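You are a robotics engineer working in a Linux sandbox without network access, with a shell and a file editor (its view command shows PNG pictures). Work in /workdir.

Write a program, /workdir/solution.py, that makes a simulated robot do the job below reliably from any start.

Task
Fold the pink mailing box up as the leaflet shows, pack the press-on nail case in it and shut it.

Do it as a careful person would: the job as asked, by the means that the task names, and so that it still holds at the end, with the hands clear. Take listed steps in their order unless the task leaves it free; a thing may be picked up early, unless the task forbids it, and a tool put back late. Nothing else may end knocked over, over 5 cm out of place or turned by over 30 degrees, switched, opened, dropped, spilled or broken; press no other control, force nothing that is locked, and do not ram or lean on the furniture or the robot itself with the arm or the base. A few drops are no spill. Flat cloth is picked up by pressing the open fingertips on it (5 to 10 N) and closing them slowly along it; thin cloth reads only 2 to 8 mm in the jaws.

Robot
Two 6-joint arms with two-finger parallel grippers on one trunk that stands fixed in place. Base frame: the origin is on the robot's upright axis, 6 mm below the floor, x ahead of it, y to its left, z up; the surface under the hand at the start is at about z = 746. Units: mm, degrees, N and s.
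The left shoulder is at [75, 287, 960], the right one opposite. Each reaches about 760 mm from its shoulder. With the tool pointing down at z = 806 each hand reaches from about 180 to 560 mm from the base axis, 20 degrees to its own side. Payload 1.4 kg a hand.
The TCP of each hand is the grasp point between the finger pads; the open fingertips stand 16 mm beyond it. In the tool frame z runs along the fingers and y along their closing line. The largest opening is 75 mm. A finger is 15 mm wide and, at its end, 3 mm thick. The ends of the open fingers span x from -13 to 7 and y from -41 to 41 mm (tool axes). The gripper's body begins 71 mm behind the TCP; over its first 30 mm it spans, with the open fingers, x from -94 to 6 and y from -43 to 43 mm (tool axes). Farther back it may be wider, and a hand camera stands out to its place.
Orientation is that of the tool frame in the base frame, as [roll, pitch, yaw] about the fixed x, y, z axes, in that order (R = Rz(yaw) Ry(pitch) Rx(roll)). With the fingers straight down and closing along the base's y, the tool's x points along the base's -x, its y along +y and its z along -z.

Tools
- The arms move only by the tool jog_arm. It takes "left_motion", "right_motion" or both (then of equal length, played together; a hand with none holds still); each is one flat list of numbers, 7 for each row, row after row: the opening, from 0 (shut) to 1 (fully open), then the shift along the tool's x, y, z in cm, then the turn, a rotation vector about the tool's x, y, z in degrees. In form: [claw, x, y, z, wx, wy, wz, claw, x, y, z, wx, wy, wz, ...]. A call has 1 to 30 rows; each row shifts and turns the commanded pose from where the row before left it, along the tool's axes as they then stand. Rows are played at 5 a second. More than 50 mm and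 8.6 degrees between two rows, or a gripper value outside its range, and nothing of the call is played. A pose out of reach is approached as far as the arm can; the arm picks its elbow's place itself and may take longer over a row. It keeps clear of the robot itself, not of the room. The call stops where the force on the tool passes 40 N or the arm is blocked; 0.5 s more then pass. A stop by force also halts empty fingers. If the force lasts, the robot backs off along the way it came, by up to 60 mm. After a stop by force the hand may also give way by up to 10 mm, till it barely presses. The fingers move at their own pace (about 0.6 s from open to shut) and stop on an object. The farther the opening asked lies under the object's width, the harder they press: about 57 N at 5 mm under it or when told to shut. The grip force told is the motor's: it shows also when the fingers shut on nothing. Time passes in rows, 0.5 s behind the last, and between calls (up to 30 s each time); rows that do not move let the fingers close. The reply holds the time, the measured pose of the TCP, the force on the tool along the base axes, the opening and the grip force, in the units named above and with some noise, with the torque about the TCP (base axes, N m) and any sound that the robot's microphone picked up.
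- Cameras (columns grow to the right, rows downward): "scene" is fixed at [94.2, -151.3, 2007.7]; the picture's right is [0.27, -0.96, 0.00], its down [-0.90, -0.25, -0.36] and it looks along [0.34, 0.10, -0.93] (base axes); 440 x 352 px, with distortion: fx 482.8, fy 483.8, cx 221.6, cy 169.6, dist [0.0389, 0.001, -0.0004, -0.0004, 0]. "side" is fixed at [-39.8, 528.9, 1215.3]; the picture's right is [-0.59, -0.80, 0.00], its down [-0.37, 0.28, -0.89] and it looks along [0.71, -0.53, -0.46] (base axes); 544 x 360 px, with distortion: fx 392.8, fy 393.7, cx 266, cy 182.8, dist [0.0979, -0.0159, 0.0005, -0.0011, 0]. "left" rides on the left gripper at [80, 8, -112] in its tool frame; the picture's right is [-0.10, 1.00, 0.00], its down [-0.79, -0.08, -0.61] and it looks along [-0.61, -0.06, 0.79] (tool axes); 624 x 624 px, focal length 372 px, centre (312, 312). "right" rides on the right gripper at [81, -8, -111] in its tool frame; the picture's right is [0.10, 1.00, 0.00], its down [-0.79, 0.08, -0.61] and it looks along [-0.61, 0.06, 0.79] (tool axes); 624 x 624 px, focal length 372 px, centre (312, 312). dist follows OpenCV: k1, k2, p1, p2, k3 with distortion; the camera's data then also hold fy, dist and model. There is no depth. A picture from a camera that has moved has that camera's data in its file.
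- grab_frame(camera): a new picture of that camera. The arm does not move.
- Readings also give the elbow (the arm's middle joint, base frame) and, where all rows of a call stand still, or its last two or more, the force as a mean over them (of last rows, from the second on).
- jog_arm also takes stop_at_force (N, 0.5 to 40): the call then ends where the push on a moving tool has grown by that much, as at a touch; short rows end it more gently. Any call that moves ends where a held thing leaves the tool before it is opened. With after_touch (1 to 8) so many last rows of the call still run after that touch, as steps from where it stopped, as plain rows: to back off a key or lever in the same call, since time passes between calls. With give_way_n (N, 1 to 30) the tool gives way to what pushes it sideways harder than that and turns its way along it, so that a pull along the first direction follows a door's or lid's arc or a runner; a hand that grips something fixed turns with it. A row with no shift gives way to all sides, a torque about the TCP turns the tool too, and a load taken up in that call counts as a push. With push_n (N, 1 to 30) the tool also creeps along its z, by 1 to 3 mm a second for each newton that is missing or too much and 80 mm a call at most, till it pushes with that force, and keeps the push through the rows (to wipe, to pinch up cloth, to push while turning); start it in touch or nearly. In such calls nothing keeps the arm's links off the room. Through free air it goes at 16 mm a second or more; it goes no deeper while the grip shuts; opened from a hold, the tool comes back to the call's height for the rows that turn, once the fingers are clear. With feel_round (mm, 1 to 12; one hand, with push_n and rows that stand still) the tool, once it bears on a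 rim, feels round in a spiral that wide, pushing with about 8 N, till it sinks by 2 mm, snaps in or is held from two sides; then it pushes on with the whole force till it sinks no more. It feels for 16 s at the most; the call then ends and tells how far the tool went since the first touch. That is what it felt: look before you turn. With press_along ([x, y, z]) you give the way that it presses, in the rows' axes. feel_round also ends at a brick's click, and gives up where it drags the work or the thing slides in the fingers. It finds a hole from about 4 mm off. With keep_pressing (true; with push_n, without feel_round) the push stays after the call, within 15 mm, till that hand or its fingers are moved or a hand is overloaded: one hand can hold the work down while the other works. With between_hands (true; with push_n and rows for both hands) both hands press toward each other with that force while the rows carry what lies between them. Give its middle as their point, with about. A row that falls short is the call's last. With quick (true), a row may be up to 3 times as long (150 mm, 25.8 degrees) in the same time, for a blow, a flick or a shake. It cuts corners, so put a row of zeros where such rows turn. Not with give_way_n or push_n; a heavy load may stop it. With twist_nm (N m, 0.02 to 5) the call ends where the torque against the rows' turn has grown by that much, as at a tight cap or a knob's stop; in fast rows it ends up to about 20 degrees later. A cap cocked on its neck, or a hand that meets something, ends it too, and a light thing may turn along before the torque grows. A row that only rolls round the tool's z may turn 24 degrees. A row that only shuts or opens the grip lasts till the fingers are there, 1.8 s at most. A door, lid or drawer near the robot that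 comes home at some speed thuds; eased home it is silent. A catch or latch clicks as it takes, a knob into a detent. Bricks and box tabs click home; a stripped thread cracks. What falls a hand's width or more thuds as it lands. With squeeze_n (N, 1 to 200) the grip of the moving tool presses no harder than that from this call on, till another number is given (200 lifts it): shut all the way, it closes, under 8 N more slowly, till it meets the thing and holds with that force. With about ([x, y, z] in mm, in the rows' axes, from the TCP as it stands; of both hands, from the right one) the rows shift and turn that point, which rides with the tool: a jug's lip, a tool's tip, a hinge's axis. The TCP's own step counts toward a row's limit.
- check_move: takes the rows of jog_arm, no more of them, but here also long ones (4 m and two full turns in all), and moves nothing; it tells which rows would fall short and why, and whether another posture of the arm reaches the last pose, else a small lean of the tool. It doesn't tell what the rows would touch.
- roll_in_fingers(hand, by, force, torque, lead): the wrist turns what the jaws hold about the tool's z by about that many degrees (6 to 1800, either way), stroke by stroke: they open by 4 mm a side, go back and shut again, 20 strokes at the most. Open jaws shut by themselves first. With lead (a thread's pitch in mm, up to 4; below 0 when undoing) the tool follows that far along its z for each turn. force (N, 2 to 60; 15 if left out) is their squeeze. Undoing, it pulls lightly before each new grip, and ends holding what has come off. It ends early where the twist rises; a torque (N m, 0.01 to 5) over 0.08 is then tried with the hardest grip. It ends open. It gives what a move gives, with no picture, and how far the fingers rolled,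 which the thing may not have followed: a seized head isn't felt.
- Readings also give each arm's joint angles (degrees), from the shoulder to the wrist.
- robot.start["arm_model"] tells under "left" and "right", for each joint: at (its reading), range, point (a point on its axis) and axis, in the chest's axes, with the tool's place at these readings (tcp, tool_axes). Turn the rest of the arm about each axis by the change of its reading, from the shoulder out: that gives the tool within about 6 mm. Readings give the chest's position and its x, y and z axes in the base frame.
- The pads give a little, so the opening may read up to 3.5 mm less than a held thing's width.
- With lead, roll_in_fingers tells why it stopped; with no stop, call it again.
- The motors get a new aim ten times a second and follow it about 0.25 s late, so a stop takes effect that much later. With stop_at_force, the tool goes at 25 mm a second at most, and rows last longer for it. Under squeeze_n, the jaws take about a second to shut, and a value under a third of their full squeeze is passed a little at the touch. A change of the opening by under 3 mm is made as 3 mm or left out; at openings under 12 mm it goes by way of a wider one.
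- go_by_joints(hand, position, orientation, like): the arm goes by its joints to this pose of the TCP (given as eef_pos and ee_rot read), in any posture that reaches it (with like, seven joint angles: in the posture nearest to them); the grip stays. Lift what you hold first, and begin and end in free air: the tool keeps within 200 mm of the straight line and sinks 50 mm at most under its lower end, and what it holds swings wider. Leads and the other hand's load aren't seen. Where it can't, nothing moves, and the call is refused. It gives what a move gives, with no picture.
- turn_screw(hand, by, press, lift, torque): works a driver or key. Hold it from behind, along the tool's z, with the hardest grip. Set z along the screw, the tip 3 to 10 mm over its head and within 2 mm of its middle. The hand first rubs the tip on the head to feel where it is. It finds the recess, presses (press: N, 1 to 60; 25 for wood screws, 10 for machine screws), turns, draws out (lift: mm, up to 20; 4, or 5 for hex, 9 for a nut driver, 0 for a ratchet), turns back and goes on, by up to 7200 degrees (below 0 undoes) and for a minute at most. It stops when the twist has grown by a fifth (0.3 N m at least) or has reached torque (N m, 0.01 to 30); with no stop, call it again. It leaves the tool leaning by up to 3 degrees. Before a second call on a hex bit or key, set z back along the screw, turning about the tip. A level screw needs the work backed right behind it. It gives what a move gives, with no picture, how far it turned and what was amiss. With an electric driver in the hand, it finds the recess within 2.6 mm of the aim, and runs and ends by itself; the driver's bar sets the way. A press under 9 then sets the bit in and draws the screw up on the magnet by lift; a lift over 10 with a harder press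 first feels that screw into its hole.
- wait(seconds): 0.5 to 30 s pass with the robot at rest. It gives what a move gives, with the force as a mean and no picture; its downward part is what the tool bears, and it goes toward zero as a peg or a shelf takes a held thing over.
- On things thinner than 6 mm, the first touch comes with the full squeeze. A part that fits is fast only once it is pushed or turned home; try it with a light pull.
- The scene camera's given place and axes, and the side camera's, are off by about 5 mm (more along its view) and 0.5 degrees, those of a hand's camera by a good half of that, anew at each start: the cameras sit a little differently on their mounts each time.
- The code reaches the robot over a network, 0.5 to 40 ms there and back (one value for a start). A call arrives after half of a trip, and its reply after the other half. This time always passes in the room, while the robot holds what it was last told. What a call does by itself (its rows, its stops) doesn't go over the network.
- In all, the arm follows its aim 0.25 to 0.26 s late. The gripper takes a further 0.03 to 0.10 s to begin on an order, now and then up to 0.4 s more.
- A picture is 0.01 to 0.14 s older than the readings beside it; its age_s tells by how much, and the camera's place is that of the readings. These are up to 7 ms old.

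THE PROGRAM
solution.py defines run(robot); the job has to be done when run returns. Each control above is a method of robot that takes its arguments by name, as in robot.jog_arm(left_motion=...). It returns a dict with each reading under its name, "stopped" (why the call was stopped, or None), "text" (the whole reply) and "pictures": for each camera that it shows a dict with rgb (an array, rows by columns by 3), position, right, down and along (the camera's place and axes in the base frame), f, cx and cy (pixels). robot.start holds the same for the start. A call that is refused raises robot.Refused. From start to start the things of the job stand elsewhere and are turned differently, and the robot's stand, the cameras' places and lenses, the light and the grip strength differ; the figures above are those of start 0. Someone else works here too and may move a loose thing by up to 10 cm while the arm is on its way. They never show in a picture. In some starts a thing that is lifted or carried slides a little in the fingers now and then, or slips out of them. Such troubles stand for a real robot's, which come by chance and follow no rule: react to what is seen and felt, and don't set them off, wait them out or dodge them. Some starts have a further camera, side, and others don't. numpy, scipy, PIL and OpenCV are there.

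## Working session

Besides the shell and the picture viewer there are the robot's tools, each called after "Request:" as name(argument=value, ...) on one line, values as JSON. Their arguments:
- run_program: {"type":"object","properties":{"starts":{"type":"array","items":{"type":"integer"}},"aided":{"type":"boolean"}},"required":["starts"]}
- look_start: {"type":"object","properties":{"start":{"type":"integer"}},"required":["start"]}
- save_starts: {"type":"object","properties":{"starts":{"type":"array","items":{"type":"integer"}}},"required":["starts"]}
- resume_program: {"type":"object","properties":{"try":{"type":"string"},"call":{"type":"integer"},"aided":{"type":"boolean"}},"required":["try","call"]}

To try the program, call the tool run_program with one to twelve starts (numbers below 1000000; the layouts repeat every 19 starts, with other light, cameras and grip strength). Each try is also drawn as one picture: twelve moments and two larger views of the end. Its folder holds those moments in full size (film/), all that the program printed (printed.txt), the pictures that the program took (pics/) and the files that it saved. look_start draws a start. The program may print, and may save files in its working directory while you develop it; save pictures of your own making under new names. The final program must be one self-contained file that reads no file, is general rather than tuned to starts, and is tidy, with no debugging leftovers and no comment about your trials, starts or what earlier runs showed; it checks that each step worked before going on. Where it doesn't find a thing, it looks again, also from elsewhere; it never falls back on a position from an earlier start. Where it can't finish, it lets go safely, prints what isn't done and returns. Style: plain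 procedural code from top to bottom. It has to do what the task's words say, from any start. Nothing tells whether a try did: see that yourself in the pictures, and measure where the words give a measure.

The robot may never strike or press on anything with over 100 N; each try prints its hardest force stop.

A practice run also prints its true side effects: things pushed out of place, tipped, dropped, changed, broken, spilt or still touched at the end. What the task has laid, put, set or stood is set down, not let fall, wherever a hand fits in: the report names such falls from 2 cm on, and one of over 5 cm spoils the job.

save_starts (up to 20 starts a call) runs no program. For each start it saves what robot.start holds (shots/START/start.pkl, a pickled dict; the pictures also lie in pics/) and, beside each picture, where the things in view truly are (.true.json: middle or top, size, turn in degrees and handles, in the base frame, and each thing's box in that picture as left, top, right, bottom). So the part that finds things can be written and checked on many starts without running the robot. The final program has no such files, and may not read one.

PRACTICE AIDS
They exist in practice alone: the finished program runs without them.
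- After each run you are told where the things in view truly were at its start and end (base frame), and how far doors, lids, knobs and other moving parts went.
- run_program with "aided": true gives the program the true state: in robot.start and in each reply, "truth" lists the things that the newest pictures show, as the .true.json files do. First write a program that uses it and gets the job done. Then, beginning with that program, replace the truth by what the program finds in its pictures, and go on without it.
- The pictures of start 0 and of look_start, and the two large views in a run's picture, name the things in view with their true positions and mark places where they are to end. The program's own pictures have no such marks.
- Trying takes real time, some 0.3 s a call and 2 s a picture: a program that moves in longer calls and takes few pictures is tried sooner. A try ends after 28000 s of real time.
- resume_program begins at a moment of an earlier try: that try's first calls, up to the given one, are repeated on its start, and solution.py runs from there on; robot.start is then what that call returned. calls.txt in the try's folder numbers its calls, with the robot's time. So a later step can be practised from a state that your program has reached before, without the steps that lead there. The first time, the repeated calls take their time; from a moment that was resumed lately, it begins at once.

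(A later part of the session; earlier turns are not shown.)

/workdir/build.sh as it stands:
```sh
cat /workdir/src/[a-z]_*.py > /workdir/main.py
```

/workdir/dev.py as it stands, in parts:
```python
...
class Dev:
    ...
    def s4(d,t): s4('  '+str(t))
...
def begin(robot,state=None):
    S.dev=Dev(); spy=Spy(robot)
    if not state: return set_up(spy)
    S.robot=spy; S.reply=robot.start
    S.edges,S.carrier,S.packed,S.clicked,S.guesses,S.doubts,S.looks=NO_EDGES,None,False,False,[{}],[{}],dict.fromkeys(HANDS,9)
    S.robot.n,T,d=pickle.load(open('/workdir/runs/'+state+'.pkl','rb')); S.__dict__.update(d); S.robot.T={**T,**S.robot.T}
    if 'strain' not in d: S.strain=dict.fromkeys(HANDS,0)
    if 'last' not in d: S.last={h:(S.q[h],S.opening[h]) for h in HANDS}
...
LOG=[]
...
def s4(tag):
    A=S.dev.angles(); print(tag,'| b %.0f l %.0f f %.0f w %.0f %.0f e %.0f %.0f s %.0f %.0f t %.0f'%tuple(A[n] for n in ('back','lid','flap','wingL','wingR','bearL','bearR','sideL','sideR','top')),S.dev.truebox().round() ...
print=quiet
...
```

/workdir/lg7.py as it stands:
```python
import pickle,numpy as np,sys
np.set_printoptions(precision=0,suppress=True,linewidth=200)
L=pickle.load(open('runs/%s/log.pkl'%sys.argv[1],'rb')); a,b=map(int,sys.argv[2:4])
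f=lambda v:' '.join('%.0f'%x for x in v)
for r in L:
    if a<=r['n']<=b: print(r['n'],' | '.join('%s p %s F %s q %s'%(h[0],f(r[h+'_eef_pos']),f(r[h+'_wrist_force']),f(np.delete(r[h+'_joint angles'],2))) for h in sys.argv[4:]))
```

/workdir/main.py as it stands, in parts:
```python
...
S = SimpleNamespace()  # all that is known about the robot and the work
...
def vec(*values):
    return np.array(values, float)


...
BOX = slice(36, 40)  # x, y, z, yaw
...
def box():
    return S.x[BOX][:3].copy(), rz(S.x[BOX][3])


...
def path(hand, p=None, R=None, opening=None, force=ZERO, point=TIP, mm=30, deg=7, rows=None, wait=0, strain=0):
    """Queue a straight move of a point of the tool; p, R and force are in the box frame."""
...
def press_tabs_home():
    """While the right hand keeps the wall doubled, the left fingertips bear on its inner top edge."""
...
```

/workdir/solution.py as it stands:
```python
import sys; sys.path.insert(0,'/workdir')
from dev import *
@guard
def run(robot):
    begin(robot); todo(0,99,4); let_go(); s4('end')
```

Request:
run_program(starts=[88,78,87,77,90], aided=true)

```text
start 88: the program ran to its end; ended at 1008 s after 472 calls; force stops 0; side effects: none; picture: runs/106_start88/film.png
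truly, at the start (base frame, mm): pink mailing box middle [442.0, 228.0, 742.0], turned 76.0 degrees; press-on nail case middle [663.0, -12.0, 752.0], turned -56.0 degrees; pink mailing box inside top [440.0, 229.0, 744.0], turned 76.0 degrees; pink mailing box lid middle [270.0, 270.0, 742.0], turned to 0.0 degrees (shut 90.0, open 0.0); pink mailing box back wall middle [354.0, 250.0, 742.0], turned to -0.0 degrees (shut 90.0, open 0.0); pink mailing box left lid wing middle [245.0, 175.0, 742.0], turned to 0.0 degrees (shut 90.0, open 0.0); pink mailing box right lid wing middle [291.0, 366.0, 742.0], turned to 0.0 degrees (shut 90.0, open 0.0); pink mailing box lid flap middle [192.0, 289.0, 742.0], turned to 0.0 degrees (shut 90.0, open 0.0); pink mailing box left back ear middle [329.0, 145.0, 742.0], turned to 0.0 degrees (shut 90.0, open 0.0); pink mailing box right back ear middle [380.0, 354.0, 742.0], turned to 0.0 degrees (shut 90.0, open 0.0); pink mailing box left side middle [416.0, 123.0, 742.0], turned to 0.0 degrees (shut 90.0, open 0.0); pink mailing box right side middle [467.0, 334.0, 742.0], turned to 0.0 degrees (shut 90.0, open 0.0); pink mailing box front wall middle [530.0, 207.0, 742.0], turned to -0.0 degrees (shut 90.0, open 0.0); pink mailing box left front ear middle [507.0, 102.0, 742.0], turned to -0.0 degrees (shut 90.0, open 0.0); pink mailing box wall top middle [554.0, 201.0, 742.0], turned to -0.0 degrees (shut 90.0, open 0.0); pink mailing box right front ear middle [557.0, 312.0, 742.0], turned to -0.0 degrees (shut 90.0, open 0.0)
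truly, at the end (base frame, mm): pink mailing box middle [434.0, 4.0, 742.0], turned 16.0 degrees; press-on nail case middle [431.0, 12.0, 755.0], turned 13.0 degrees; pink mailing box inside top [433.0, 6.0, 744.0], turned 16.0 degrees; pink mailing box left front ear middle [394.0, -76.0, 764.0], turned to 89.5 degrees (shut 90.0, open 0.0); pink mailing box back wall middle [415.0, 72.0, 764.0], turned to 87.2 degrees (shut 90.0, open 0.0); pink mailing box left back ear middle [356.0, 51.0, 764.0], turned to 89.3 degrees (shut 90.0, open 0.0); pink mailing box wall top middle [452.0, -60.0, 785.0], turned to 89.3 degrees (shut 90.0, open 0.0); pink mailing box right back ear middle [476.0, 84.0, 764.0], turned to 89.5 degrees (shut 90.0, open 0.0); pink mailing box front wall middle [453.0, -63.0, 764.0], turned to 89.3 degrees (shut 90.0, open 0.0); pink mailing box left side middle [350.0, -20.0, 764.0], turned to 89.3 degrees (shut 90.0, open 0.0); pink mailing box inner wall middle [451.0, -56.0, 764.0], turned to 89.7 degrees (shut 90.0, open 0.0); pink mailing box lid flap middle [450.0, -52.0, 765.0], turned to 85.5 degrees (shut 90.0, open 0.0); pink mailing box left lid wing middle [356.0, -13.0, 768.0], turned to 97.2 degrees (shut 90.0, open 0.0); leaflet middle [594.0, 493.0, 874.0], turned -55.0 degrees; pink mailing box lid middle [432.0, 11.0, 784.0], turned to 94.1 degrees (shut 90.0, open 0.0); pink mailing box right front ear middle [509.0, -43.0, 764.0], turned to 89.5 degrees (shut 90.0, open 0.0)
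truly, parts that move: pink mailing box lid turns from 90 (shut) to 0 (open) degrees: 0 at the start, 0 to 94.1 on the way, 94.1 at the end; pink mailing box back wall turns from 90 (shut) to 0 (open) degrees: -0 at the start, -0.6 to 90.7 on the way, 87.2 at the end; pink mailing box left lid wing turns from 90 (shut) to 0 (open) degrees: 0 at the start, 0 to 172 on the way, 97.2 at the end; pink mailing box right lid wing turns from 90 (shut) to 0 (open) degrees: 0 at the start, 0 to 172 on the way, 90.7 at the end; pink mailing box lid flap turns from 90 (shut) to 0 (open) degrees: 0 at the start, 0 to 130.5 on the way, 85.5 at the end; pink mailing box left back ear turns from 90 (shut) to 0 (open) degrees: 0 at the start, -10.9 to 172 on the way, 89.3 at the end; pink mailing box right back ear turns from 90 (shut) to 0 (open) degrees: 0 at the start, -17.2 to 172 on the way, 89.5 at the end; pink mailing box left side turns from 90 (shut) to 0 (open) degrees: 0 at the start, 0 to 139.5 on the way, 89.3 at the end
end | b 87 l 94 f 86 w 97 91 e 89 90 s 89 89 t 89 [434.   4. 740.  16.]

start 78: the program ran to its end; ended at 952 s after 458 calls; force stops 0; side effects: none; picture: runs/106_start78/film.png
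truly, at the start (base frame, mm): pink mailing box middle [470.0, 251.0, 740.0], turned 53.0 degrees; press-on nail case middle [680.0, -36.0, 750.0], turned -99.0 degrees; pink mailing box inside top [469.0, 252.0, 742.0], turned 53.0 degrees; pink mailing box left back ear middle [333.0, 219.0, 740.0], turned to 0.0 degrees (shut 90.0, open 0.0); pink mailing box left lid wing middle [268.0, 280.0, 740.0], turned to 0.0 degrees (shut 90.0, open 0.0); pink mailing box back wall middle [397.0, 305.0, 740.0], turned to -0.0 degrees (shut 90.0, open 0.0); pink mailing box lid middle [329.0, 357.0, 740.0], turned to 0.0 degrees (shut 90.0, open 0.0); pink mailing box left side middle [405.0, 164.0, 740.0], turned to 0.0 degrees (shut 90.0, open 0.0); pink mailing box lid flap middle [264.0, 405.0, 740.0], turned to 0.0 degrees (shut 90.0, open 0.0); pink mailing box right lid wing middle [385.0, 437.0, 740.0], turned to 0.0 degrees (shut 90.0, open 0.0); pink mailing box right back ear middle [462.0, 391.0, 740.0], turned to 0.0 degrees (shut 90.0, open 0.0); pink mailing box left front ear middle [479.0, 109.0, 740.0], turned to -0.0 degrees (shut 90.0, open 0.0); pink mailing box front wall middle [543.0, 196.0, 740.0], turned to -0.0 degrees (shut 90.0, open 0.0); pink mailing box right side middle [535.0, 337.0, 740.0], turned to 0.0 degrees (shut 90.0, open 0.0); pink mailing box wall top middle [562.0, 182.0, 740.0], turned to -0.0 degrees (shut 90.0, open 0.0); pink mailing box inner wall middle [582.0, 167.0, 740.0], turned to 0.0 degrees (shut 90.0, open 0.0)
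truly, at the end (base frame, mm): pink mailing box middle [441.0, 27.0, 740.0], turned 12.0 degrees; press-on nail case middle [435.0, 29.0, 753.0], turned -167.0 degrees; pink mailing box inside top [440.0, 29.0, 742.0], turned 12.0 degrees; pink mailing box left back ear middle [366.0, 79.0, 762.0], turned to 89.3 degrees (shut 90.0, open 0.0); pink mailing box back wall middle [426.0, 96.0, 762.0], turned to 87.3 degrees (shut 90.0, open 0.0); pink mailing box left front ear middle [396.0, -49.0, 762.0], turned to 89.5 degrees (shut 90.0, open 0.0); pink mailing box right back ear middle [488.0, 105.0, 762.0], turned to 89.4 degrees (shut 90.0, open 0.0); pink mailing box lid middle [439.0, 34.0, 781.0], turned to 95.0 degrees (shut 90.0, open 0.0); pink mailing box wall top middle [454.0, -37.0, 784.0], turned to 90.4 degrees (shut 90.0, open 0.0); pink mailing box left lid wing middle [361.0, 16.0, 765.0], turned to 97.0 degrees (shut 90.0, open 0.0); pink mailing box left side middle [356.0, 10.0, 762.0], turned to 89.5 degrees (shut 90.0, open 0.0); pink mailing box front wall middle [455.0, -41.0, 762.0], turned to 89.3 degrees (shut 90.0, open 0.0); pink mailing box inner wall middle [453.0, -34.0, 762.0], turned to 88.7 degrees (shut 90.0, open 0.0); pink mailing box lid flap middle [452.0, -29.0, 761.0], turned to 84.5 degrees (shut 90.0, open 0.0); pink mailing box right lid wing middle [519.0, 49.0, 765.0], turned to 92.9 degrees (shut 90.0, open 0.0); leaflet middle [640.0, 480.0, 872.0], turned -51.0 degrees
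truly, parts that move: pink mailing box left back ear turns from 90 (shut) to 0 (open) degrees: 0 at the start, -11.3 to 172 on the way, 89.3 at the end; pink mailing box left lid wing turns from 90 (shut) to 0 (open) degrees: 0 at the start, 0 to 172 on the way, 97 at the end; pink mailing box back wall turns from 90 (shut) to 0 (open) degrees: -0 at the start, -0.7 to 90.8 on the way, 87.3 at the end; pink mailing box lid turns from 90 (shut) to 0 (open) degrees: 0 at the start, 0 to 95 on the way, 95 at the end; pink mailing box left side turns from 90 (shut) to 0 (open) degrees: 0 at the start, 0 to 139.4 on the way, 89.5 at the end; pink mailing box lid flap turns from 90 (shut) to 0 (open) degrees: 0 at the start, 0 to 127.9 on the way, 84.5 at the end; pink mailing box right lid wing turns from 90 (shut) to 0 (open) degrees: 0 at the start, 0 to 172 on the way, 92.9 at the end; pink mailing box right back ear turns from 90 (shut) to 0 (open) degrees: 0 at the start, -5.6 to 172 on the way, 89.4 at the end
end | b 87 l 95 f 84 w 97 93 e 89 89 s 90 90 t 90 [441.  27. 738.  12.]

start 87: the program ran to its end; ended at 1070 s after 508 calls; force stops 0; side effects: none; picture: runs/106_start87/film.png
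truly, at the start (base frame, mm): pink mailing box middle [525.0, 154.0, 745.0], turned 16.0 degrees; press-on nail case middle [633.0, -125.0, 754.0], turned -11.0 degrees; pink mailing box inside top [525.0, 155.0, 746.0], turned 16.0 degrees; pink mailing box left back ear middle [397.0, 211.0, 745.0], turned to 0.0 degrees (shut 90.0, open 0.0); pink mailing box left lid wing middle [382.0, 299.0, 745.0], turned to 0.0 degrees (shut 90.0, open 0.0); pink mailing box left side middle [421.0, 124.0, 745.0], turned to 0.0 degrees (shut 90.0, open 0.0); pink mailing box back wall middle [500.0, 241.0, 745.0], turned to -0.0 degrees (shut 90.0, open 0.0); pink mailing box lid middle [477.0, 323.0, 745.0], turned to 0.0 degrees (shut 90.0, open 0.0); pink mailing box lid flap middle [455.0, 401.0, 745.0], turned to 0.0 degrees (shut 90.0, open 0.0); pink mailing box left front ear middle [447.0, 35.0, 745.0], turned to -0.0 degrees (shut 90.0, open 0.0); pink mailing box front wall middle [550.0, 67.0, 745.0], turned to -0.0 degrees (shut 90.0, open 0.0); pink mailing box right lid wing middle [571.0, 353.0, 745.0], turned to 0.0 degrees (shut 90.0, open 0.0); pink mailing box right back ear middle [604.0, 270.0, 745.0], turned to 0.0 degrees (shut 90.0, open 0.0); pink mailing box wall top middle [557.0, 43.0, 745.0], turned to -0.0 degrees (shut 90.0, open 0.0); pink mailing box right side middle [629.0, 184.0, 745.0], turned to 0.0 degrees (shut 90.0, open 0.0); pink mailing box inner wall middle [564.0, 19.0, 745.0], turned to 0.0 degrees (shut 90.0, open 0.0)
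truly, at the end (base frame, mm): pink mailing box middle [437.0, 14.0, 745.0], turned 14.0 degrees; press-on nail case middle [435.0, 15.0, 757.0], turned 14.0 degrees; pink mailing box inside top [436.0, 16.0, 746.0], turned 14.0 degrees; pink mailing box left back ear middle [360.0, 63.0, 766.0], turned to 89.3 degrees (shut 90.0, open 0.0); pink mailing box back wall middle [419.0, 82.0, 766.0], turned to 87.2 degrees (shut 90.0, open 0.0); pink mailing box left front ear middle [395.0, -65.0, 766.0], turned to 89.5 degrees (shut 90.0, open 0.0); pink mailing box right back ear middle [480.0, 94.0, 766.0], turned to 89.3 degrees (shut 90.0, open 0.0); pink mailing box wall top middle [453.0, -50.0, 788.0], turned to 90.8 degrees (shut 90.0, open 0.0); pink mailing box front wall middle [454.0, -53.0, 766.0], turned to 89.3 degrees (shut 90.0, open 0.0); pink mailing box lid middle [435.0, 21.0, 786.0], turned to 94.4 degrees (shut 90.0, open 0.0); pink mailing box inner wall middle [452.0, -46.0, 766.0], turned to 88.3 degrees (shut 90.0, open 0.0); pink mailing box left side middle [353.0, -7.0, 766.0], turned to 89.4 degrees (shut 90.0, open 0.0); pink mailing box lid flap middle [451.0, -42.0, 767.0], turned to 85.2 degrees (shut 90.0, open 0.0); pink mailing box left lid wing middle [358.0, -1.0, 770.0], turned to 98.3 degrees (shut 90.0, open 0.0); pink mailing box right lid wing middle [513.0, 39.0, 770.0], turned to 96.7 degrees (shut 90.0, open 0.0); pink mailing box right front ear middle [511.0, -35.0, 766.0], turned to 89.5 degrees (shut 90.0, open 0.0)
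truly, parts that move: pink mailing box left back ear turns from 90 (shut) to 0 (open) degrees: 0 at the start, -2 to 172 on the way, 89.3 at the end; pink mailing box left lid wing turns from 90 (shut) to 0 (open) degrees: 0 at the start, 0 to 172 on the way, 98.3 at the end; pink mailing box left side turns from 90 (shut) to 0 (open) degrees: 0 at the start, 0 to 135.3 on the way, 89.4 at the end; pink mailing box back wall turns from 90 (shut) to 0 (open) degrees: -0 at the start, -0.6 to 90.8 on the way, 87.2 at the end; pink mailing box lid turns from 90 (shut) to 0 (open) degrees: 0 at the start, -0.2 to 94.4 on the way, 94.4 at the end; pink mailing box lid flap turns from 90 (shut) to 0 (open) degrees: 0 at the start, 0 to 134.3 on the way, 85.2 at the end; pink mailing box left front ear turns from 90 (shut) to 0 (open) degrees: -0 at the start, -2 to 172 on the way, 89.5 at the end; pink mailing box front wall turns from 90 (shut) to 0 (open) degrees: -0 at the start, -0.2 to 91 on the way, 89.3 at the end
end | b 87 l 94 f 85 w 98 97 e 89 89 s 89 90 t 91 [437.  14. 744.  15.]

start 77: the program ran to its end; ended at 985 s after 470 calls; force stops 0; side effects: none; picture: runs/106_start77/film.png
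truly, at the start (base frame, mm): pink mailing box middle [491.0, 52.0, 736.0], turned 46.0 degrees; press-on nail case middle [602.0, -168.0, 746.0], turned 167.0 degrees; pink mailing box inside top [490.0, 53.0, 738.0], turned 46.0 degrees; pink mailing box left lid wing middle [294.0, 105.0, 736.0], turned to 0.0 degrees (shut 90.0, open 0.0); pink mailing box lid middle [364.0, 174.0, 736.0], turned to 0.0 degrees (shut 90.0, open 0.0); pink mailing box left back ear middle [352.0, 36.0, 736.0], turned to 0.0 degrees (shut 90.0, open 0.0); pink mailing box lid flap middle [305.0, 230.0, 736.0], turned to 0.0 degrees (shut 90.0, open 0.0); pink mailing box back wall middle [426.0, 115.0, 736.0], turned to -0.0 degrees (shut 90.0, open 0.0); pink mailing box left side middle [417.0, -26.0, 736.0], turned to 0.0 degrees (shut 90.0, open 0.0); pink mailing box right lid wing middle [430.0, 247.0, 736.0], turned to 0.0 degrees (shut 90.0, open 0.0); pink mailing box right back ear middle [501.0, 192.0, 736.0], turned to 0.0 degrees (shut 90.0, open 0.0); pink mailing box right side middle [566.0, 130.0, 736.0], turned to 0.0 degrees (shut 90.0, open 0.0); pink mailing box left front ear middle [484.0, -90.0, 736.0], turned to -0.0 degrees (shut 90.0, open 0.0); pink mailing box front wall middle [557.0, -11.0, 736.0], turned to -0.0 degrees (shut 90.0, open 0.0); pink mailing box wall top middle [575.0, -28.0, 736.0], turned to -0.0 degrees (shut 90.0, open 0.0); pink mailing box inner wall middle [593.0, -45.0, 736.0], turned to 0.0 degrees (shut 90.0, open 0.0)
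truly, at the end (base frame, mm): pink mailing box middle [424.0, -6.0, 736.0], turned 16.0 degrees; press-on nail case middle [418.0, -3.0, 749.0], turned -164.0 degrees; pink mailing box inside top [423.0, -4.0, 738.0], turned 16.0 degrees; pink mailing box left front ear middle [384.0, -85.0, 758.0], turned to 89.5 degrees (shut 90.0, open 0.0); pink mailing box wall top middle [442.0, -69.0, 779.0], turned to 91.2 degrees (shut 90.0, open 0.0); pink mailing box back wall middle [405.0, 62.0, 758.0], turned to 87.2 degrees (shut 90.0, open 0.0); pink mailing box left back ear middle [346.0, 41.0, 758.0], turned to 89.3 degrees (shut 90.0, open 0.0); pink mailing box front wall middle [442.0, -72.0, 758.0], turned to 89.3 degrees (shut 90.0, open 0.0); pink mailing box inner wall middle [441.0, -66.0, 758.0], turned to 87.8 degrees (shut 90.0, open 0.0); pink mailing box left side middle [340.0, -29.0, 758.0], turned to 89.6 degrees (shut 90.0, open 0.0); pink mailing box lid flap middle [439.0, -61.0, 758.0], turned to 84.8 degrees (shut 90.0, open 0.0); pink mailing box right back ear middle [466.0, 75.0, 758.0], turned to 89.3 degrees (shut 90.0, open 0.0); pink mailing box left lid wing middle [345.0, -23.0, 761.0], turned to 97.7 degrees (shut 90.0, open 0.0); pink mailing box lid middle [422.0, 1.0, 777.0], turned to 94.7 degrees (shut 90.0, open 0.0); pink mailing box right front ear middle [499.0, -53.0, 758.0], turned to 89.5 degrees (shut 90.0, open 0.0); pink mailing box right lid wing middle [499.0, 21.0, 761.0], turned to 96.8 degrees (shut 90.0, open 0.0)
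truly, parts that move: pink mailing box left lid wing turns from 90 (shut) to 0 (open) degrees: 0 at the start, 0 to 172 on the way, 97.7 at the end; pink mailing box lid turns from 90 (shut) to 0 (open) degrees: 0 at the start, 0 to 94.7 on the way, 94.7 at the end; pink mailing box left back ear turns from 90 (shut) to 0 (open) degrees: 0 at the start, -13.2 to 172 on the way, 89.3 at the end; pink mailing box lid flap turns from 90 (shut) to 0 (open) degrees: 0 at the start, 0 to 137.7 on the way, 84.8 at the end; pink mailing box back wall turns from 90 (shut) to 0 (open) degrees: -0 at the start, -0.6 to 90.8 on the way, 87.2 at the end; pink mailing box left side turns from 90 (shut) to 0 (open) degrees: 0 at the start, 0 to 140.3 on the way, 89.6 at the end; pink mailing box right lid wing turns from 90 (shut) to 0 (open) degrees: 0 at the start, 0 to 172 on the way, 96.8 at the end; pink mailing box right back ear turns from 90 (shut) to 0 (open) degrees: 0 at the start, -7.5 to 172 on the way, 89.3 at the end
end | b 87 l 95 f 85 w 98 97 e 89 89 s 90 90 t 91 [424.  -6. 734.  16.]

start 90: the program ran to its end; ended at 1023 s after 480 calls; force stops 0; side effects: none; picture: runs/106_start90/film.png
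truly, at the start (base frame, mm): pink mailing box middle [461.0, 160.0, 749.0], turned 53.0 degrees; press-on nail case middle [627.0, -75.0, 759.0], turned -6.0 degrees; pink mailing box inside top [460.0, 161.0, 751.0], turned 53.0 degrees; pink mailing box lid middle [321.0, 267.0, 749.0], turned to 0.0 degrees (shut 90.0, open 0.0); pink mailing box back wall middle [389.0, 215.0, 749.0], turned to -0.0 degrees (shut 90.0, open 0.0); pink mailing box left lid wing middle [259.0, 190.0, 749.0], turned to 0.0 degrees (shut 90.0, open 0.0); pink mailing box left back ear middle [324.0, 129.0, 749.0], turned to 0.0 degrees (shut 90.0, open 0.0); pink mailing box lid flap middle [256.0, 316.0, 749.0], turned to 0.0 degrees (shut 90.0, open 0.0); pink mailing box right lid wing middle [378.0, 346.0, 749.0], turned to 0.0 degrees (shut 90.0, open 0.0); pink mailing box right back ear middle [455.0, 300.0, 749.0], turned to 0.0 degrees (shut 90.0, open 0.0); pink mailing box left side middle [396.0, 74.0, 749.0], turned to 0.0 degrees (shut 90.0, open 0.0); pink mailing box left front ear middle [470.0, 18.0, 749.0], turned to -0.0 degrees (shut 90.0, open 0.0); pink mailing box right side middle [527.0, 246.0, 749.0], turned to 0.0 degrees (shut 90.0, open 0.0); pink mailing box front wall middle [533.0, 105.0, 749.0], turned to -0.0 degrees (shut 90.0, open 0.0); leaflet middle [526.0, 471.0, 881.0], turned -41.0 degrees; pink mailing box wall top middle [553.0, 90.0, 749.0], turned to -0.0 degrees (shut 90.0, open 0.0)
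truly, at the end (base frame, mm): pink mailing box middle [436.0, -23.0, 749.0], turned 13.0 degrees; press-on nail case middle [435.0, -19.0, 762.0], turned 12.0 degrees; pink mailing box inside top [435.0, -21.0, 751.0], turned 13.0 degrees; pink mailing box left front ear middle [393.0, -101.0, 771.0], turned to 89.5 degrees (shut 90.0, open 0.0); leaflet middle [526.0, 471.0, 881.0], turned -41.0 degrees; pink mailing box wall top middle [451.0, -87.0, 793.0], turned to 89.4 degrees (shut 90.0, open 0.0); pink mailing box front wall middle [451.0, -91.0, 771.0], turned to 89.3 degrees (shut 90.0, open 0.0); pink mailing box inner wall middle [450.0, -84.0, 771.0], turned to 89.7 degrees (shut 90.0, open 0.0); pink mailing box left side middle [351.0, -43.0, 771.0], turned to 89.4 degrees (shut 90.0, open 0.0); pink mailing box lid flap middle [449.0, -79.0, 772.0], turned to 85.2 degrees (shut 90.0, open 0.0); pink mailing box left lid wing middle [357.0, -36.0, 775.0], turned to 97.5 degrees (shut 90.0, open 0.0); pink mailing box left back ear middle [360.0, 27.0, 771.0], turned to 89.3 degrees (shut 90.0, open 0.0); pink mailing box back wall middle [420.0, 45.0, 771.0], turned to 87.2 degrees (shut 90.0, open 0.0); pink mailing box lid middle [434.0, -16.0, 791.0], turned to 94.3 degrees (shut 90.0, open 0.0); pink mailing box right back ear middle [482.0, 55.0, 771.0], turned to 89.3 degrees (shut 90.0, open 0.0); pink mailing box right front ear middle [509.0, -74.0, 771.0], turned to 89.5 degrees (shut 90.0, open 0.0)
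truly, parts that move: pink mailing box lid turns from 90 (shut) to 0 (open) degrees: 0 at the start, -0.8 to 94.3 on the way, 94.3 at the end; pink mailing box back wall turns from 90 (shut) to 0 (open) degrees: -0 at the start, -1.5 to 90.8 on the way, 87.2 at the end; pink mailing box left lid wing turns from 90 (shut) to 0 (open) degrees: 0 at the start, 0 to 172 on the way, 97.5 at the end; pink mailing box left back ear turns from 90 (shut) to 0 (open) degrees: 0 at the start, -9.5 to 172 on the way, 89.3 at the end; pink mailing box lid flap turns from 90 (shut) to 0 (open) degrees: 0 at the start, 0 to 133.7 on the way, 85.2 at the end; pink mailing box right lid wing turns from 90 (shut) to 0 (open) degrees: 0 at the start, 0 to 172 on the way, 94.6 at the end; pink mailing box right back ear turns from 90 (shut) to 0 (open) degrees: 0 at the start, -6.8 to 172 on the way, 89.3 at the end; pink mailing box left side turns from 90 (shut) to 0 (open) degrees: 0 at the start, 0 to 138.7 on the way, 89.4 at the end
end | b 87 l 94 f 85 w 98 95 e 89 89 s 89 90 t 89 [436. -23. 748.  13.]
```

```bash
cd /workdir; cp tmp/final_104.py solution.py; for s in 88 78 87 77 90; do echo "== $s"; awk '/MARK pinched/,/done the front wall/' runs/106_start$s/dev.txt | cut -c1-110; awk '/MARK s14/,/done packing/' runs/106_start$s/dev.txt | tail -n +3| cut -c1-170; done
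```

```text
== 88
  MARK pinched 213
  press [ 68. -62.  46.] w20 F [ 0.  0. -8.] | 91 60 120 | s 88 90 e 90 90 [408.  55.  15.]
  press [ 64. -59.  40.] w20 F [  0.   0. -20.] | 91 60 120 | s 88 90 e 90 90 [408.  55.  15.]
    pinch w12 F [0. 0. 0.] | 90 70 105 | s 88 88 e 90 90 [408.  55.  16.]
    pinch w9 F [0. 0. 0.] | 90 72 108 | s 88 88 e 90 90 [408.  55.  15.]
  press [ 63. -58.  37.] w20 F [  0.   0. -24.] | 90 72 108 | s 88 88 e 90 90 [408.  55.  15.]
  SOUND 222 heard click, click
    pinch w13 F [0. 0. 0.] | 90 84 95 | s 89 89 e 90 90 [408.  55.  15.]
  press [ 63. -56.  31.] w20 F [  0.   0. -28.] | 90 90 91 | s 89 89 e 90 90 [408.  55.  15.]
  press [ 63. -56.  31.] w20 F [  0.   0. -28.] | 90 91 90 | s 89 89 e 90 90 [408.  55.  15.]
  press [ 63. -56.  30.] w20 F [  0.   0. -29.] | 90 92 89 | s 89 89 e 90 90 [408.  55.  15.]
  press [ 63. -56.  29.] w20 F [  0.   0. -30.] | 90 93 88 | s 90 90 e 90 90 [408.  55.  15.]
  MARK s11 231
  done the front wall #231 [409.  55. 740.  15.] est [-6. -3. -1. -1.] front=89(90) top=92(89) inner=88(90) si
  gripped w9 F [0. 0. 0.] | 90 91 89 | s 89 90 e 90 90 [426.  17.  16.]
  tipped w9 F [ 0.  0. -2.] | 89 91 89 | s 89 90 e 90 90 [426.  13.  16.]
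  down w9 F [ 0.  0. -8.] | 90 91 89 | s 89 90 e 90 90 [426.  13.  16.]
  bent w9 F [ 0.  0. -8.] | 90 91 89 | s 89 90 e 90 90 [427.  12.  16.]
  open w44 F [0. 0. 0.] | 89 89 90 | s 89 90 e 90 90 [427.  12.  16.]
  MARK s15 367
  done raising the lid #367 [427.  12. 740.  15.] est [-10.  -5.  -1.   0.] front=89(91) top=89(89) inner=90(90) back=34(33) lid=2(4) flap=54(53) sideL=89(89) fearL=90(90
  shift case [681.7  -7.  305. ] [611.7  23.  739.6] right 8 [ 0.   0.7 -0.7]
  case r 0.99 [-11.   -5.2   0. ] [-12.3  -6.2   1. ]
  case l 0.91 [-11.1  -5.1   1. ] [-10.7  -6.1   2. ]
  packed 1.01 [9.1 3.4 0. ] [-2.6 -3.9  0. ]
  MARK s16 382
  done packing the case #382 [429.   9. 740.  16.] est [-12.  -2.  -1.  -0.] front=89(91) top=89(89) inner=90(90) back=34(33) lid=1(4) flap=54(53) sideL=89(89) fearL=90(9
== 78
  MARK pinched 205
  press [ 68. -61.  45.] w17 F [ 0.  0. -8.] | 91 59 120 | s 88 88 e 90 90 [409.  72.  12.]
  press [ 66. -59.  42.] w17 F [  0.   0. -20.] | 91 60 120 | s 88 88 e 90 90 [409.  72.  12.]
    pinch w14 F [0. 0. 0.] | 90 71 105 | s 88 88 e 90 90 [409.  72.  12.]
    pinch w9 F [0. 0. 0.] | 90 73 108 | s 88 88 e 90 90 [409.  72.  12.]
  SOUND 213 heard click, click
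  press [ 65. -57.  38.] w17 F [  0.   0. -24.] | 90 80 100 | s 89 89 e 90 90 [409.  72.  12.]
  press [ 64. -54.  32.] w17 F [  0.   0. -28.] | 90 90 91 | s 89 89 e 90 90 [409.  72.  12.]
  press [ 65. -55.  31.] w17 F [  0.   0. -28.] | 90 92 89 | s 89 89 e 90 90 [409.  72.  12.]
  press [ 64. -55.  30.] w17 F [  0.   0. -29.] | 90 94 86 | s 90 90 e 90 90 [409.  72.  12.]
  MARK s11 221
  done the front wall #221 [409.  72. 740.  12.] est [-1.  4.  2.  0.] front=89(91) top=92(90) inner=86(90) si
  gripped w9 F [0. 0. 0.] | 90 92 88 | s 90 90 e 90 90 [427.  36.  13.]
  tipped w9 F [ 0.  0. -2.] | 89 92 88 | s 90 90 e 90 90 [429.  31.  14.]
  down w9 F [ 0.  0. -8.] | 90 92 88 | s 90 90 e 90 90 [428.  32.  14.]
  bent w9 F [ 0.  0. -8.] | 90 92 88 | s 90 90 e 90 90 [429.  31.  13.]
  open w44 F [0. 0. 0.] | 89 90 89 | s 90 90 e 90 90 [429.  31.  13.]
  MARK s15 358
  done raising the lid #358 [429.  32. 738.  13.] est [-3.  4.  4.  1.] front=89(90) top=90(90) inner=89(90) back=36(35) flap=53(52) sideL=90(90) fearL=90(90) bearL=92(95
  shift case [681.4 -28.2 261. ] [601.4 -68.2 742.3] right 9 [-0.5  0.5 -0.7]
  case r 1.11 [-5.9  0.9  0. ] [-4.6  8.7  0. ]
  case r 1.14 [-4.3 -1.3 -1. ] [-2.2  6.9  0. ]
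  packed 1.07 [2.9 6.8 0. ] [2.7 8.4 5. ]
  MARK s16 373
  done packing the case #373 [430.  34. 738.  13.] est [-4.  2.  4.  1.] front=89(90) top=90(90) inner=89(90) back=35(35) flap=53(52) sideL=90(90) fearL=90(90) bearL=92(9
== 87
  MARK pinched 264
  press [ 62. -61.  44.] w17 F [ 0.  0. -8.] | 90 63 116 | s 88 91 e 90 90 [435.  94.  13.]
  press [ 60. -59.  39.] w17 F [  0.   0. -20.] | 90 63 116 | s 88 91 e 90 90 [435.  94.  13.]
    pinch w13 F [0. 0. 0.] | 90 70 107 | s 88 88 e 90 90 [435.  94.  13.]
    pinch w9 F [0. 0. 0.] | 90 72 108 | s 88 88 e 90 90 [435.  94.  13.]
  press [ 58. -58.  34.] w17 F [  0.   0. -24.] | 90 72 108 | s 88 88 e 90 90 [435.  94.  13.]
  SOUND 273 heard click, click
    pinch w13 F [0. 0. 0.] | 90 88 93 | s 89 89 e 90 90 [435.  94.  13.]
  press [ 58. -56.  29.] w17 F [  0.   0. -28.] | 90 93 88 | s 90 90 e 90 90 [435.  93.  13.]
  press [ 58. -56.  28.] w17 F [  0.   0. -28.] | 90 94 86 | s 90 90 e 90 90 [435.  93.  13.]
  press [ 59. -57.  29.] w17 F [  0.   0. -29.] | 90 95 86 | s 90 90 e 90 90 [435.  93.  13.]
  MARK s11 281
  done the front wall #281 [435.  95. 744.  13.] est [-4.  2.  1. -0.] front=89(89) top=93(90) inner=86(90) fl
  gripped w9 F [0. 0. 0.] | 90 93 88 | s 89 90 e 90 90 [430.  26.  15.]
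  tipped w9 F [ 0.  0. -2.] | 89 93 88 | s 89 90 e 90 90 [430.  23.  15.]
  down w9 F [ 0.  0. -8.] | 90 93 88 | s 89 90 e 90 90 [430.  23.  15.]
  bent w9 F [ 0.  0. -8.] | 90 93 88 | s 90 90 e 90 90 [432.  22.  14.]
  open w44 F [0. 0. 0.] | 89 91 88 | s 90 90 e 90 90 [432.  22.  14.]
  MARK s15 409
  done raising the lid #409 [432.  22. 744.  14.] est [-8.  1.  1. -0.] front=89(91) top=91(90) inner=88(90) back=35(35) flap=52(52) sideL=90(89) fearL=90(90) bearL=92(92
  case r 1.22 [18.7  3.1  2. ] [-7.8  5.7  1. ]
  case r 1.24 [-0.3 -2.   0. ] [-8.1  3.7  1. ]
  packed 1.02 [10.3  2.4  0. ] [ 3.3  5.3 -1. ]
  MARK s16 420
  done packing the case #420 [432.  22. 744.  14.] est [-8.  1.  1. -0.] front=89(91) top=91(90) inner=88(90) back=35(35) flap=52(52) sideL=90(89) fearL=90(90) bearL=92(9
== 77
  MARK pinched 214
  press [ 63. -60.  46.] w18 F [ 0.  0. -8.] | 91 59 120 | s 88 92 e 90 90 [413.  61.  16.]
  press [ 61. -57.  42.] w18 F [  0.   0. -20.] | 91 59 120 | s 88 92 e 90 90 [413.  61.  16.]
    pinch w12 F [0. 0. 0.] | 89 71 104 | s 88 88 e 90 90 [413.  61.  16.]
    pinch w9 F [0. 0. 0.] | 90 72 108 | s 88 88 e 90 90 [413.  61.  16.]
  press [ 60. -56.  38.] w18 F [  0.   0. -24.] | 90 72 108 | s 88 88 e 90 90 [413.  61.  16.]
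  SOUND 223 heard click, click
    pinch w13 F [0. 0. 0.] | 89 87 93 | s 89 89 e 90 90 [413.  61.  16.]
  press [ 59. -55.  33.] w18 F [  0.   0. -28.] | 89 92 88 | s 89 89 e 90 90 [414.  61.  16.]
  press [ 60. -55.  33.] w18 F [  0.   0. -28.] | 89 95 86 | s 90 90 e 90 90 [414.  60.  16.]
  press [ 60. -55.  32.] w18 F [  0.   0. -29.] | 89 95 85 | s 90 90 e 90 90 [414.  60.  16.]
  MARK s11 231
  done the front wall #231 [414.  60. 734.  16.] est [ 1. -9.  1. -2.] front=89(90) top=93(88) inner=86(90) si
  gripped w9 F [0. 0. 0.] | 90 93 88 | s 90 90 e 90 90 [412.  13.  18.]
  tipped w9 F [ 0.  0. -2.] | 89 93 88 | s 90 90 e 90 90 [412.   6.  19.]
  unreachable 369 l -0
  down w9 F [ 0.  0. -8.] | 90 93 88 | s 90 90 e 90 90 [412.   7.  19.]
  bent w9 F [ 0.  0. -8.] | 90 93 88 | s 90 90 e 90 90 [413.   6.  18.]
  open w44 F [0. 0. 0.] | 89 91 88 | s 90 90 e 90 90 [413.   6.  18.]
  MARK s15 377
  done raising the lid #377 [413.   6. 734.  18.] est [ -5. -10.   2.  -2.] front=89(93) top=91(88) inner=88(90) back=36(34) lid=0(3) flap=52(50) sideL=90(90) fearL=90(90
  case r 1.28 [  2.4 -15.    0. ] [ -7.9 -14.5  -1. ]
  case r 1.27 [ 1.9 -0.6 -2. ] [ -6. -15.  -3.]
  packed 0.96 [-1.6  6.6  0. ] [-3.  -5.9  1. ]
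  MARK s16 388
  done packing the case #388 [413.   6. 734.  18.] est [ -5. -10.   2.  -2.] front=89(93) top=91(88) inner=88(90) back=35(34) lid=0(3) flap=52(50) sideL=90(90) fearL=90(9
== 90
  MARK pinched 223
  press [ 61. -61.  44.] w18 F [ 0.  0. -8.] | 91 59 120 | s 88 92 e 90 90 [425.  47.  13.]
  press [ 60. -59.  40.] w18 F [  0.   0. -20.] | 91 60 120 | s 88 92 e 90 90 [425.  47.  13.]
    pinch w14 F [0. 0. 0.] | 89 71 103 | s 88 88 e 90 90 [425.  46.  14.]
    pinch w9 F [0. 0. 0.] | 90 71 109 | s 88 88 e 90 90 [425.  47.  13.]
  press [ 58. -58.  35.] w18 F [  0.   0. -24.] | 90 77 103 | s 88 88 e 90 90 [425.  47.  13.]
  SOUND 232 heard click, click
    pinch w13 F [0. 0. 0.] | 90 88 93 | s 89 89 e 90 90 [425.  47.  13.]
  press [ 56. -55.  27.] w18 F [  0.   0. -28.] | 90 93 88 | s 90 90 e 90 90 [425.  47.  13.]
  press [ 57. -55.  26.] w18 F [  0.   0. -28.] | 90 94 86 | s 90 90 e 90 90 [425.  46.  13.]
  press [ 57. -55.  26.] w18 F [  0.   0. -29.] | 90 94 86 | s 90 90 e 90 90 [425.  46.  13.]
  MARK s11 240
  done the front wall #240 [425.  46. 748.  13.] est [-12.   4.  -1.   1.] front=89(90) top=93(89) inner=86(90
  gripped w9 F [0. 0. 0.] | 90 92 88 | s 89 90 e 90 90 [431.  -6.  15.]
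  tipped w9 F [ 0.  0. -2.] | 89 91 89 | s 89 90 e 90 90 [431. -12.  15.]
  down w9 F [ 0.  0. -8.] | 90 91 89 | s 89 90 e 90 90 [430. -12.  15.]
  bent w9 F [ 0.  0. -8.] | 90 91 89 | s 89 90 e 90 90 [431. -13.  14.]
  open w44 F [0. 0. 0.] | 89 89 90 | s 89 90 e 90 90 [431. -13.  14.]
  MARK s15 391
  done raising the lid #391 [431. -13. 748.  14.] est [-15.   3.   1.   0.] front=89(91) top=89(89) inner=90(90) back=35(35) flap=55(54) sideL=89(90) fearL=90(90) bearL=9
  case r 1.00 [-12.    0.8   2. ] [-17.8   8.    1. ]
  packed 1.00 [7.8 4.  0. ] [-8.9  5.1  0. ]
  MARK s16 400
  done packing the case #400 [431. -13. 748.  14.] est [-15.   3.   1.   0.] front=89(91) top=89(89) inner=90(90) back=35(35) flap=55(54) sideL=89(90) fearL=90(90) bearL=
```

View /workdir/runs/106_start90/film.png

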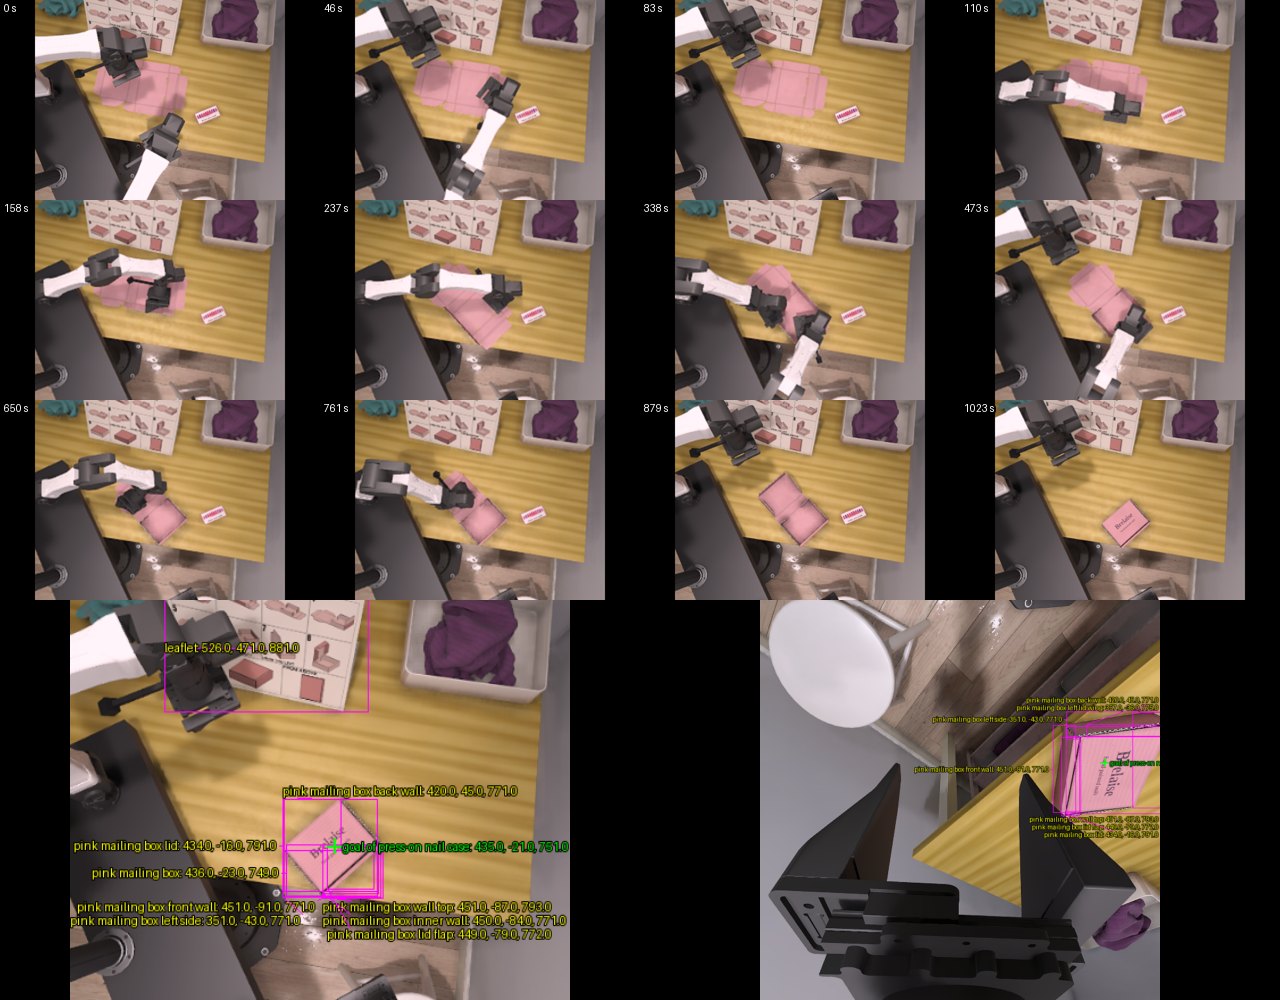

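```bash
cd /workdir; cat > t30.py <<'P'
import glob,re,numpy as np
top=dict(zip(range(76,95),[90.4,90.9,84.2,88.0,91.1,90.7,87.3,90.2,88.0,88.3,89.0,84.4,81.8,90.9,89.5,88.3,88.7,90.5,88.6]))
for s in sorted(top,key=top.get):
    d=glob.glob('runs/10[45]_start%d'%s)[0]
    L=[l.split() for l in open(d+'/calls.txt')]
    t=np.array([float(l[1]) for l in L]); dt=np.diff(t,prepend=0)
    # first run of two 3.9 s calls = pressing over the ears
    i=[i for i in range(150,len(L)-1) if L[i][3]=='jog_arm' and abs(dt[i]-3.95)<.16 and abs(dt[i+1]-1.75)<.16 and abs(dt[i+2]-1.75)<.2]
    i=i[0] if i else None
    print(s,top[s],i,' '.join('%.1f'%dt[k] if L[k][3]=='jog_arm' else L[k][3][:2] for k in range(i+7,i+28)) if i else '')
P
python3 t30.py; ls runs/105_start88/pics | head -5
```

```text
88 81.8 None 
78 84.2 None 
87 84.4 None 
82 87.3 None 
79 88.0 None 
84 88.0 None 
85 88.3 None 
91 88.3 None 
94 88.6 None 
92 88.7 389 1.3 3.6 gr 2.7 gr 5.7 gr 5.4 4.5 3.4 1.1 1.1 1.1 1.1 1.2 1.1 1.1 1.1 1.1 gr 4.5
86 89.0 None 
90 89.5 None 
83 90.2 None 
76 90.4 None 
93 90.5 None 
81 90.7 None 
77 90.9 None 
89 90.9 None 
80 91.1 None 
000_left.json
000_left.png
000_right.json
000_right.png
000_scene.json
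```

```bash
cd /workdir; python3 - <<'P'
import numpy as np
L=[l.split() for l in open('runs/106_start88/calls.txt')]
t=np.array([float(l[1]) for l in L]); dt=np.diff(t,prepend=0)
print(' '.join('%s:%.1f%s'%(L[k][0],dt[k],'' if L[k][3]=='jog_arm' else L[k][3][:2]) for k in range(196,232)))
P
```

```text
197:5.0 198:0.0gr 199:3.6 200:6.8 201:0.0gr 202:6.9 203:2.1 204:1.8 205:4.0 206:3.9 207:4.0 208:3.9 209:3.0 210:2.6 211:1.6 212:1.1 213:2.0 214:0.0gr 215:6.8 216:1.4 217:3.1 218:1.8 219:1.7 220:2.2 221:1.7 222:1.8 223:1.8 224:3.1 225:3.2 226:3.1 227:3.2 228:5.9 229:1.6 230:2.5 231:0.1gr 232:4.5
```

```bash
cd /workdir; cat > t30.py <<'P'
import glob,re,numpy as np
top=dict(zip(range(76,95),[90.4,90.9,84.2,88.0,91.1,90.7,87.3,90.2,88.0,88.3,89.0,84.4,81.8,90.9,89.5,88.3,88.7,90.5,88.6]))
for s in sorted(top,key=top.get):
    d=glob.glob('runs/10[45]_start%d'%s)[0]
    L=[l.split() for l in open(d+'/calls.txt')]
    t=np.array([float(l[1]) for l in L]); dt=np.diff(t,prepend=0)
    i=[i for i in range(150,len(L)-8) if np.abs(dt[i:i+6]-[3.0,2.6,1.6,1.1,2.0,0]).max()<.35]
    i=i[0] if i else None
    print(s,top[s],i,' '.join('%.1f'%dt[k] if L[k][3]=='jog_arm' else L[k][3][:2] for k in range(i+6,i+28)) if i else '')
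P
python3 t30.py; python3 lg7.py 106_start88 217 228 left; python3 lg7.py 106_start78 209 218 left
```

```text
88 81.8 208 6.7 1.6 3.1 1.8 1.8 1.9 1.8 3.1 3.2 3.1 3.2 6.4 1.5 2.6 gr 4.6 4.9 gr 5.0 2.0 2.4 gr
78 84.2 None 
87 84.4 None 
82 87.3 238 6.7 1.3 3.2 1.7 1.7 1.9 1.8 1.7 1.7 3.1 3.1 6.1 1.6 2.5 gr 4.6 5.1 gr 5.0 2.1 2.4 gr
79 88.0 233 6.7 1.4 3.1 1.8 1.7 1.8 1.7 1.7 1.8 3.1 3.2 3.1 3.2 5.7 1.6 2.7 gr 4.2 5.1 gr 2.5 2.4
84 88.0 None 
85 88.3 None 
91 88.3 None 
94 88.6 None 
92 88.7 None 
86 89.0 238 6.7 1.6 3.2 1.7 1.8 1.9 1.8 1.7 3.2 3.1 3.1 3.2 6.3 1.6 2.6 gr 4.5 5.1 gr 5.0 2.2 2.3
90 89.5 None 
83 90.2 None 
76 90.4 None 
93 90.5 None 
81 90.7 None 
77 90.9 293 6.6 1.8 3.1 1.7 1.8 1.9 1.7 1.8 1.7 3.1 3.2 3.1 3.1 5.8 1.5 2.5 gr 4.5 4.9 gr 2.5 2.1
89 90.9 211 6.7 1.5 3.2 1.7 1.8 2.1 1.7 1.8 3.1 3.1 3.2 3.1 6.4 1.5 2.6 gr 4.2 3.6 gr 2.9 2.2 2.1
80 91.1 220 6.7 1.4 3.1 1.8 1.7 1.7 3.2 3.1 3.2 6.0 1.5 2.8 gr 4.6 4.8 gr 2.5 2.4 2.4 gr 2.5 gr
217 l p 487 13 807 F 1 -0 8 q 25 56 65 54 77 98
218 l p 483 14 802 F 0 -0 22 q 25 57 65 54 78 98
219 l p 483 14 801 F -1 1 21 q 25 57 65 53 78 98
220 l p 483 15 801 F -1 0 22 q 25 56 65 53 78 98
221 l p 482 16 797 F -2 1 27 q 25 57 65 53 78 98
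222 l p 482 16 796 F -3 1 25 q 25 57 65 53 78 98
223 l p 482 16 796 F -2 2 27 q 25 57 65 53 78 98
224 l p 481 17 792 F -1 -0 30 q 25 58 66 53 78 98
225 l p 481 16 792 F -2 1 31 q 25 57 66 53 78 98
226 l p 481 17 791 F -4 2 32 q 25 57 66 53 78 97
227 l p 481 16 790 F -2 1 33 q 25 57 66 52 78 97
228 l p 305 301 1017 F 2 -1 1 q -0 0 96 80 90 -0
209 l p 490 32 807 F 0 0 11 q 22 57 65 55 74 97
210 l p 488 33 804 F -1 1 21 q 22 57 65 55 74 97
211 l p 488 34 803 F -1 -1 20 q 22 57 65 55 74 97
212 l p 488 34 803 F -1 1 22 q 22 57 65 55 75 97
213 l p 486 35 800 F -1 0 27 q 22 57 65 55 75 97
214 l p 486 35 800 F 0 2 27 q 22 57 65 55 75 97
215 l p 485 37 793 F -1 1 29 q 22 58 66 55 75 97
216 l p 485 37 793 F -2 1 31 q 22 58 66 54 75 97
217 l p 485 37 792 F -3 2 32 q 22 58 66 54 75 97
218 l p 306 302 1019 F 2 -0 -0 q -1 0 95 80 90 -1
```

```bash
cd /workdir; cat > ridge.py <<'P'
import sys; sys.path.insert(0,'/workdir')
from dev import *
@guard
def run(robot):
    begin(robot,'106_start88/pinched')
    off=vec(*map(float,open('/workdir/tmp/off.txt').read().split()))
    real=main.look
    def look(hand):
        r=real(hand); S.x[BOX][:3]+=box()[1]@off; main.look=real; return r
    main.look=look
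    r=main.press_tabs_home()
    for l in list(LOG):
        if 'press' in l or 'SOUND' in l: builtins.print(l[:66])
    s4('end %s %s'%(off,r))
P
cp ridge.py solution.py; echo 0 -4 0 > tmp/off.txt
```

```text
(no output)
```

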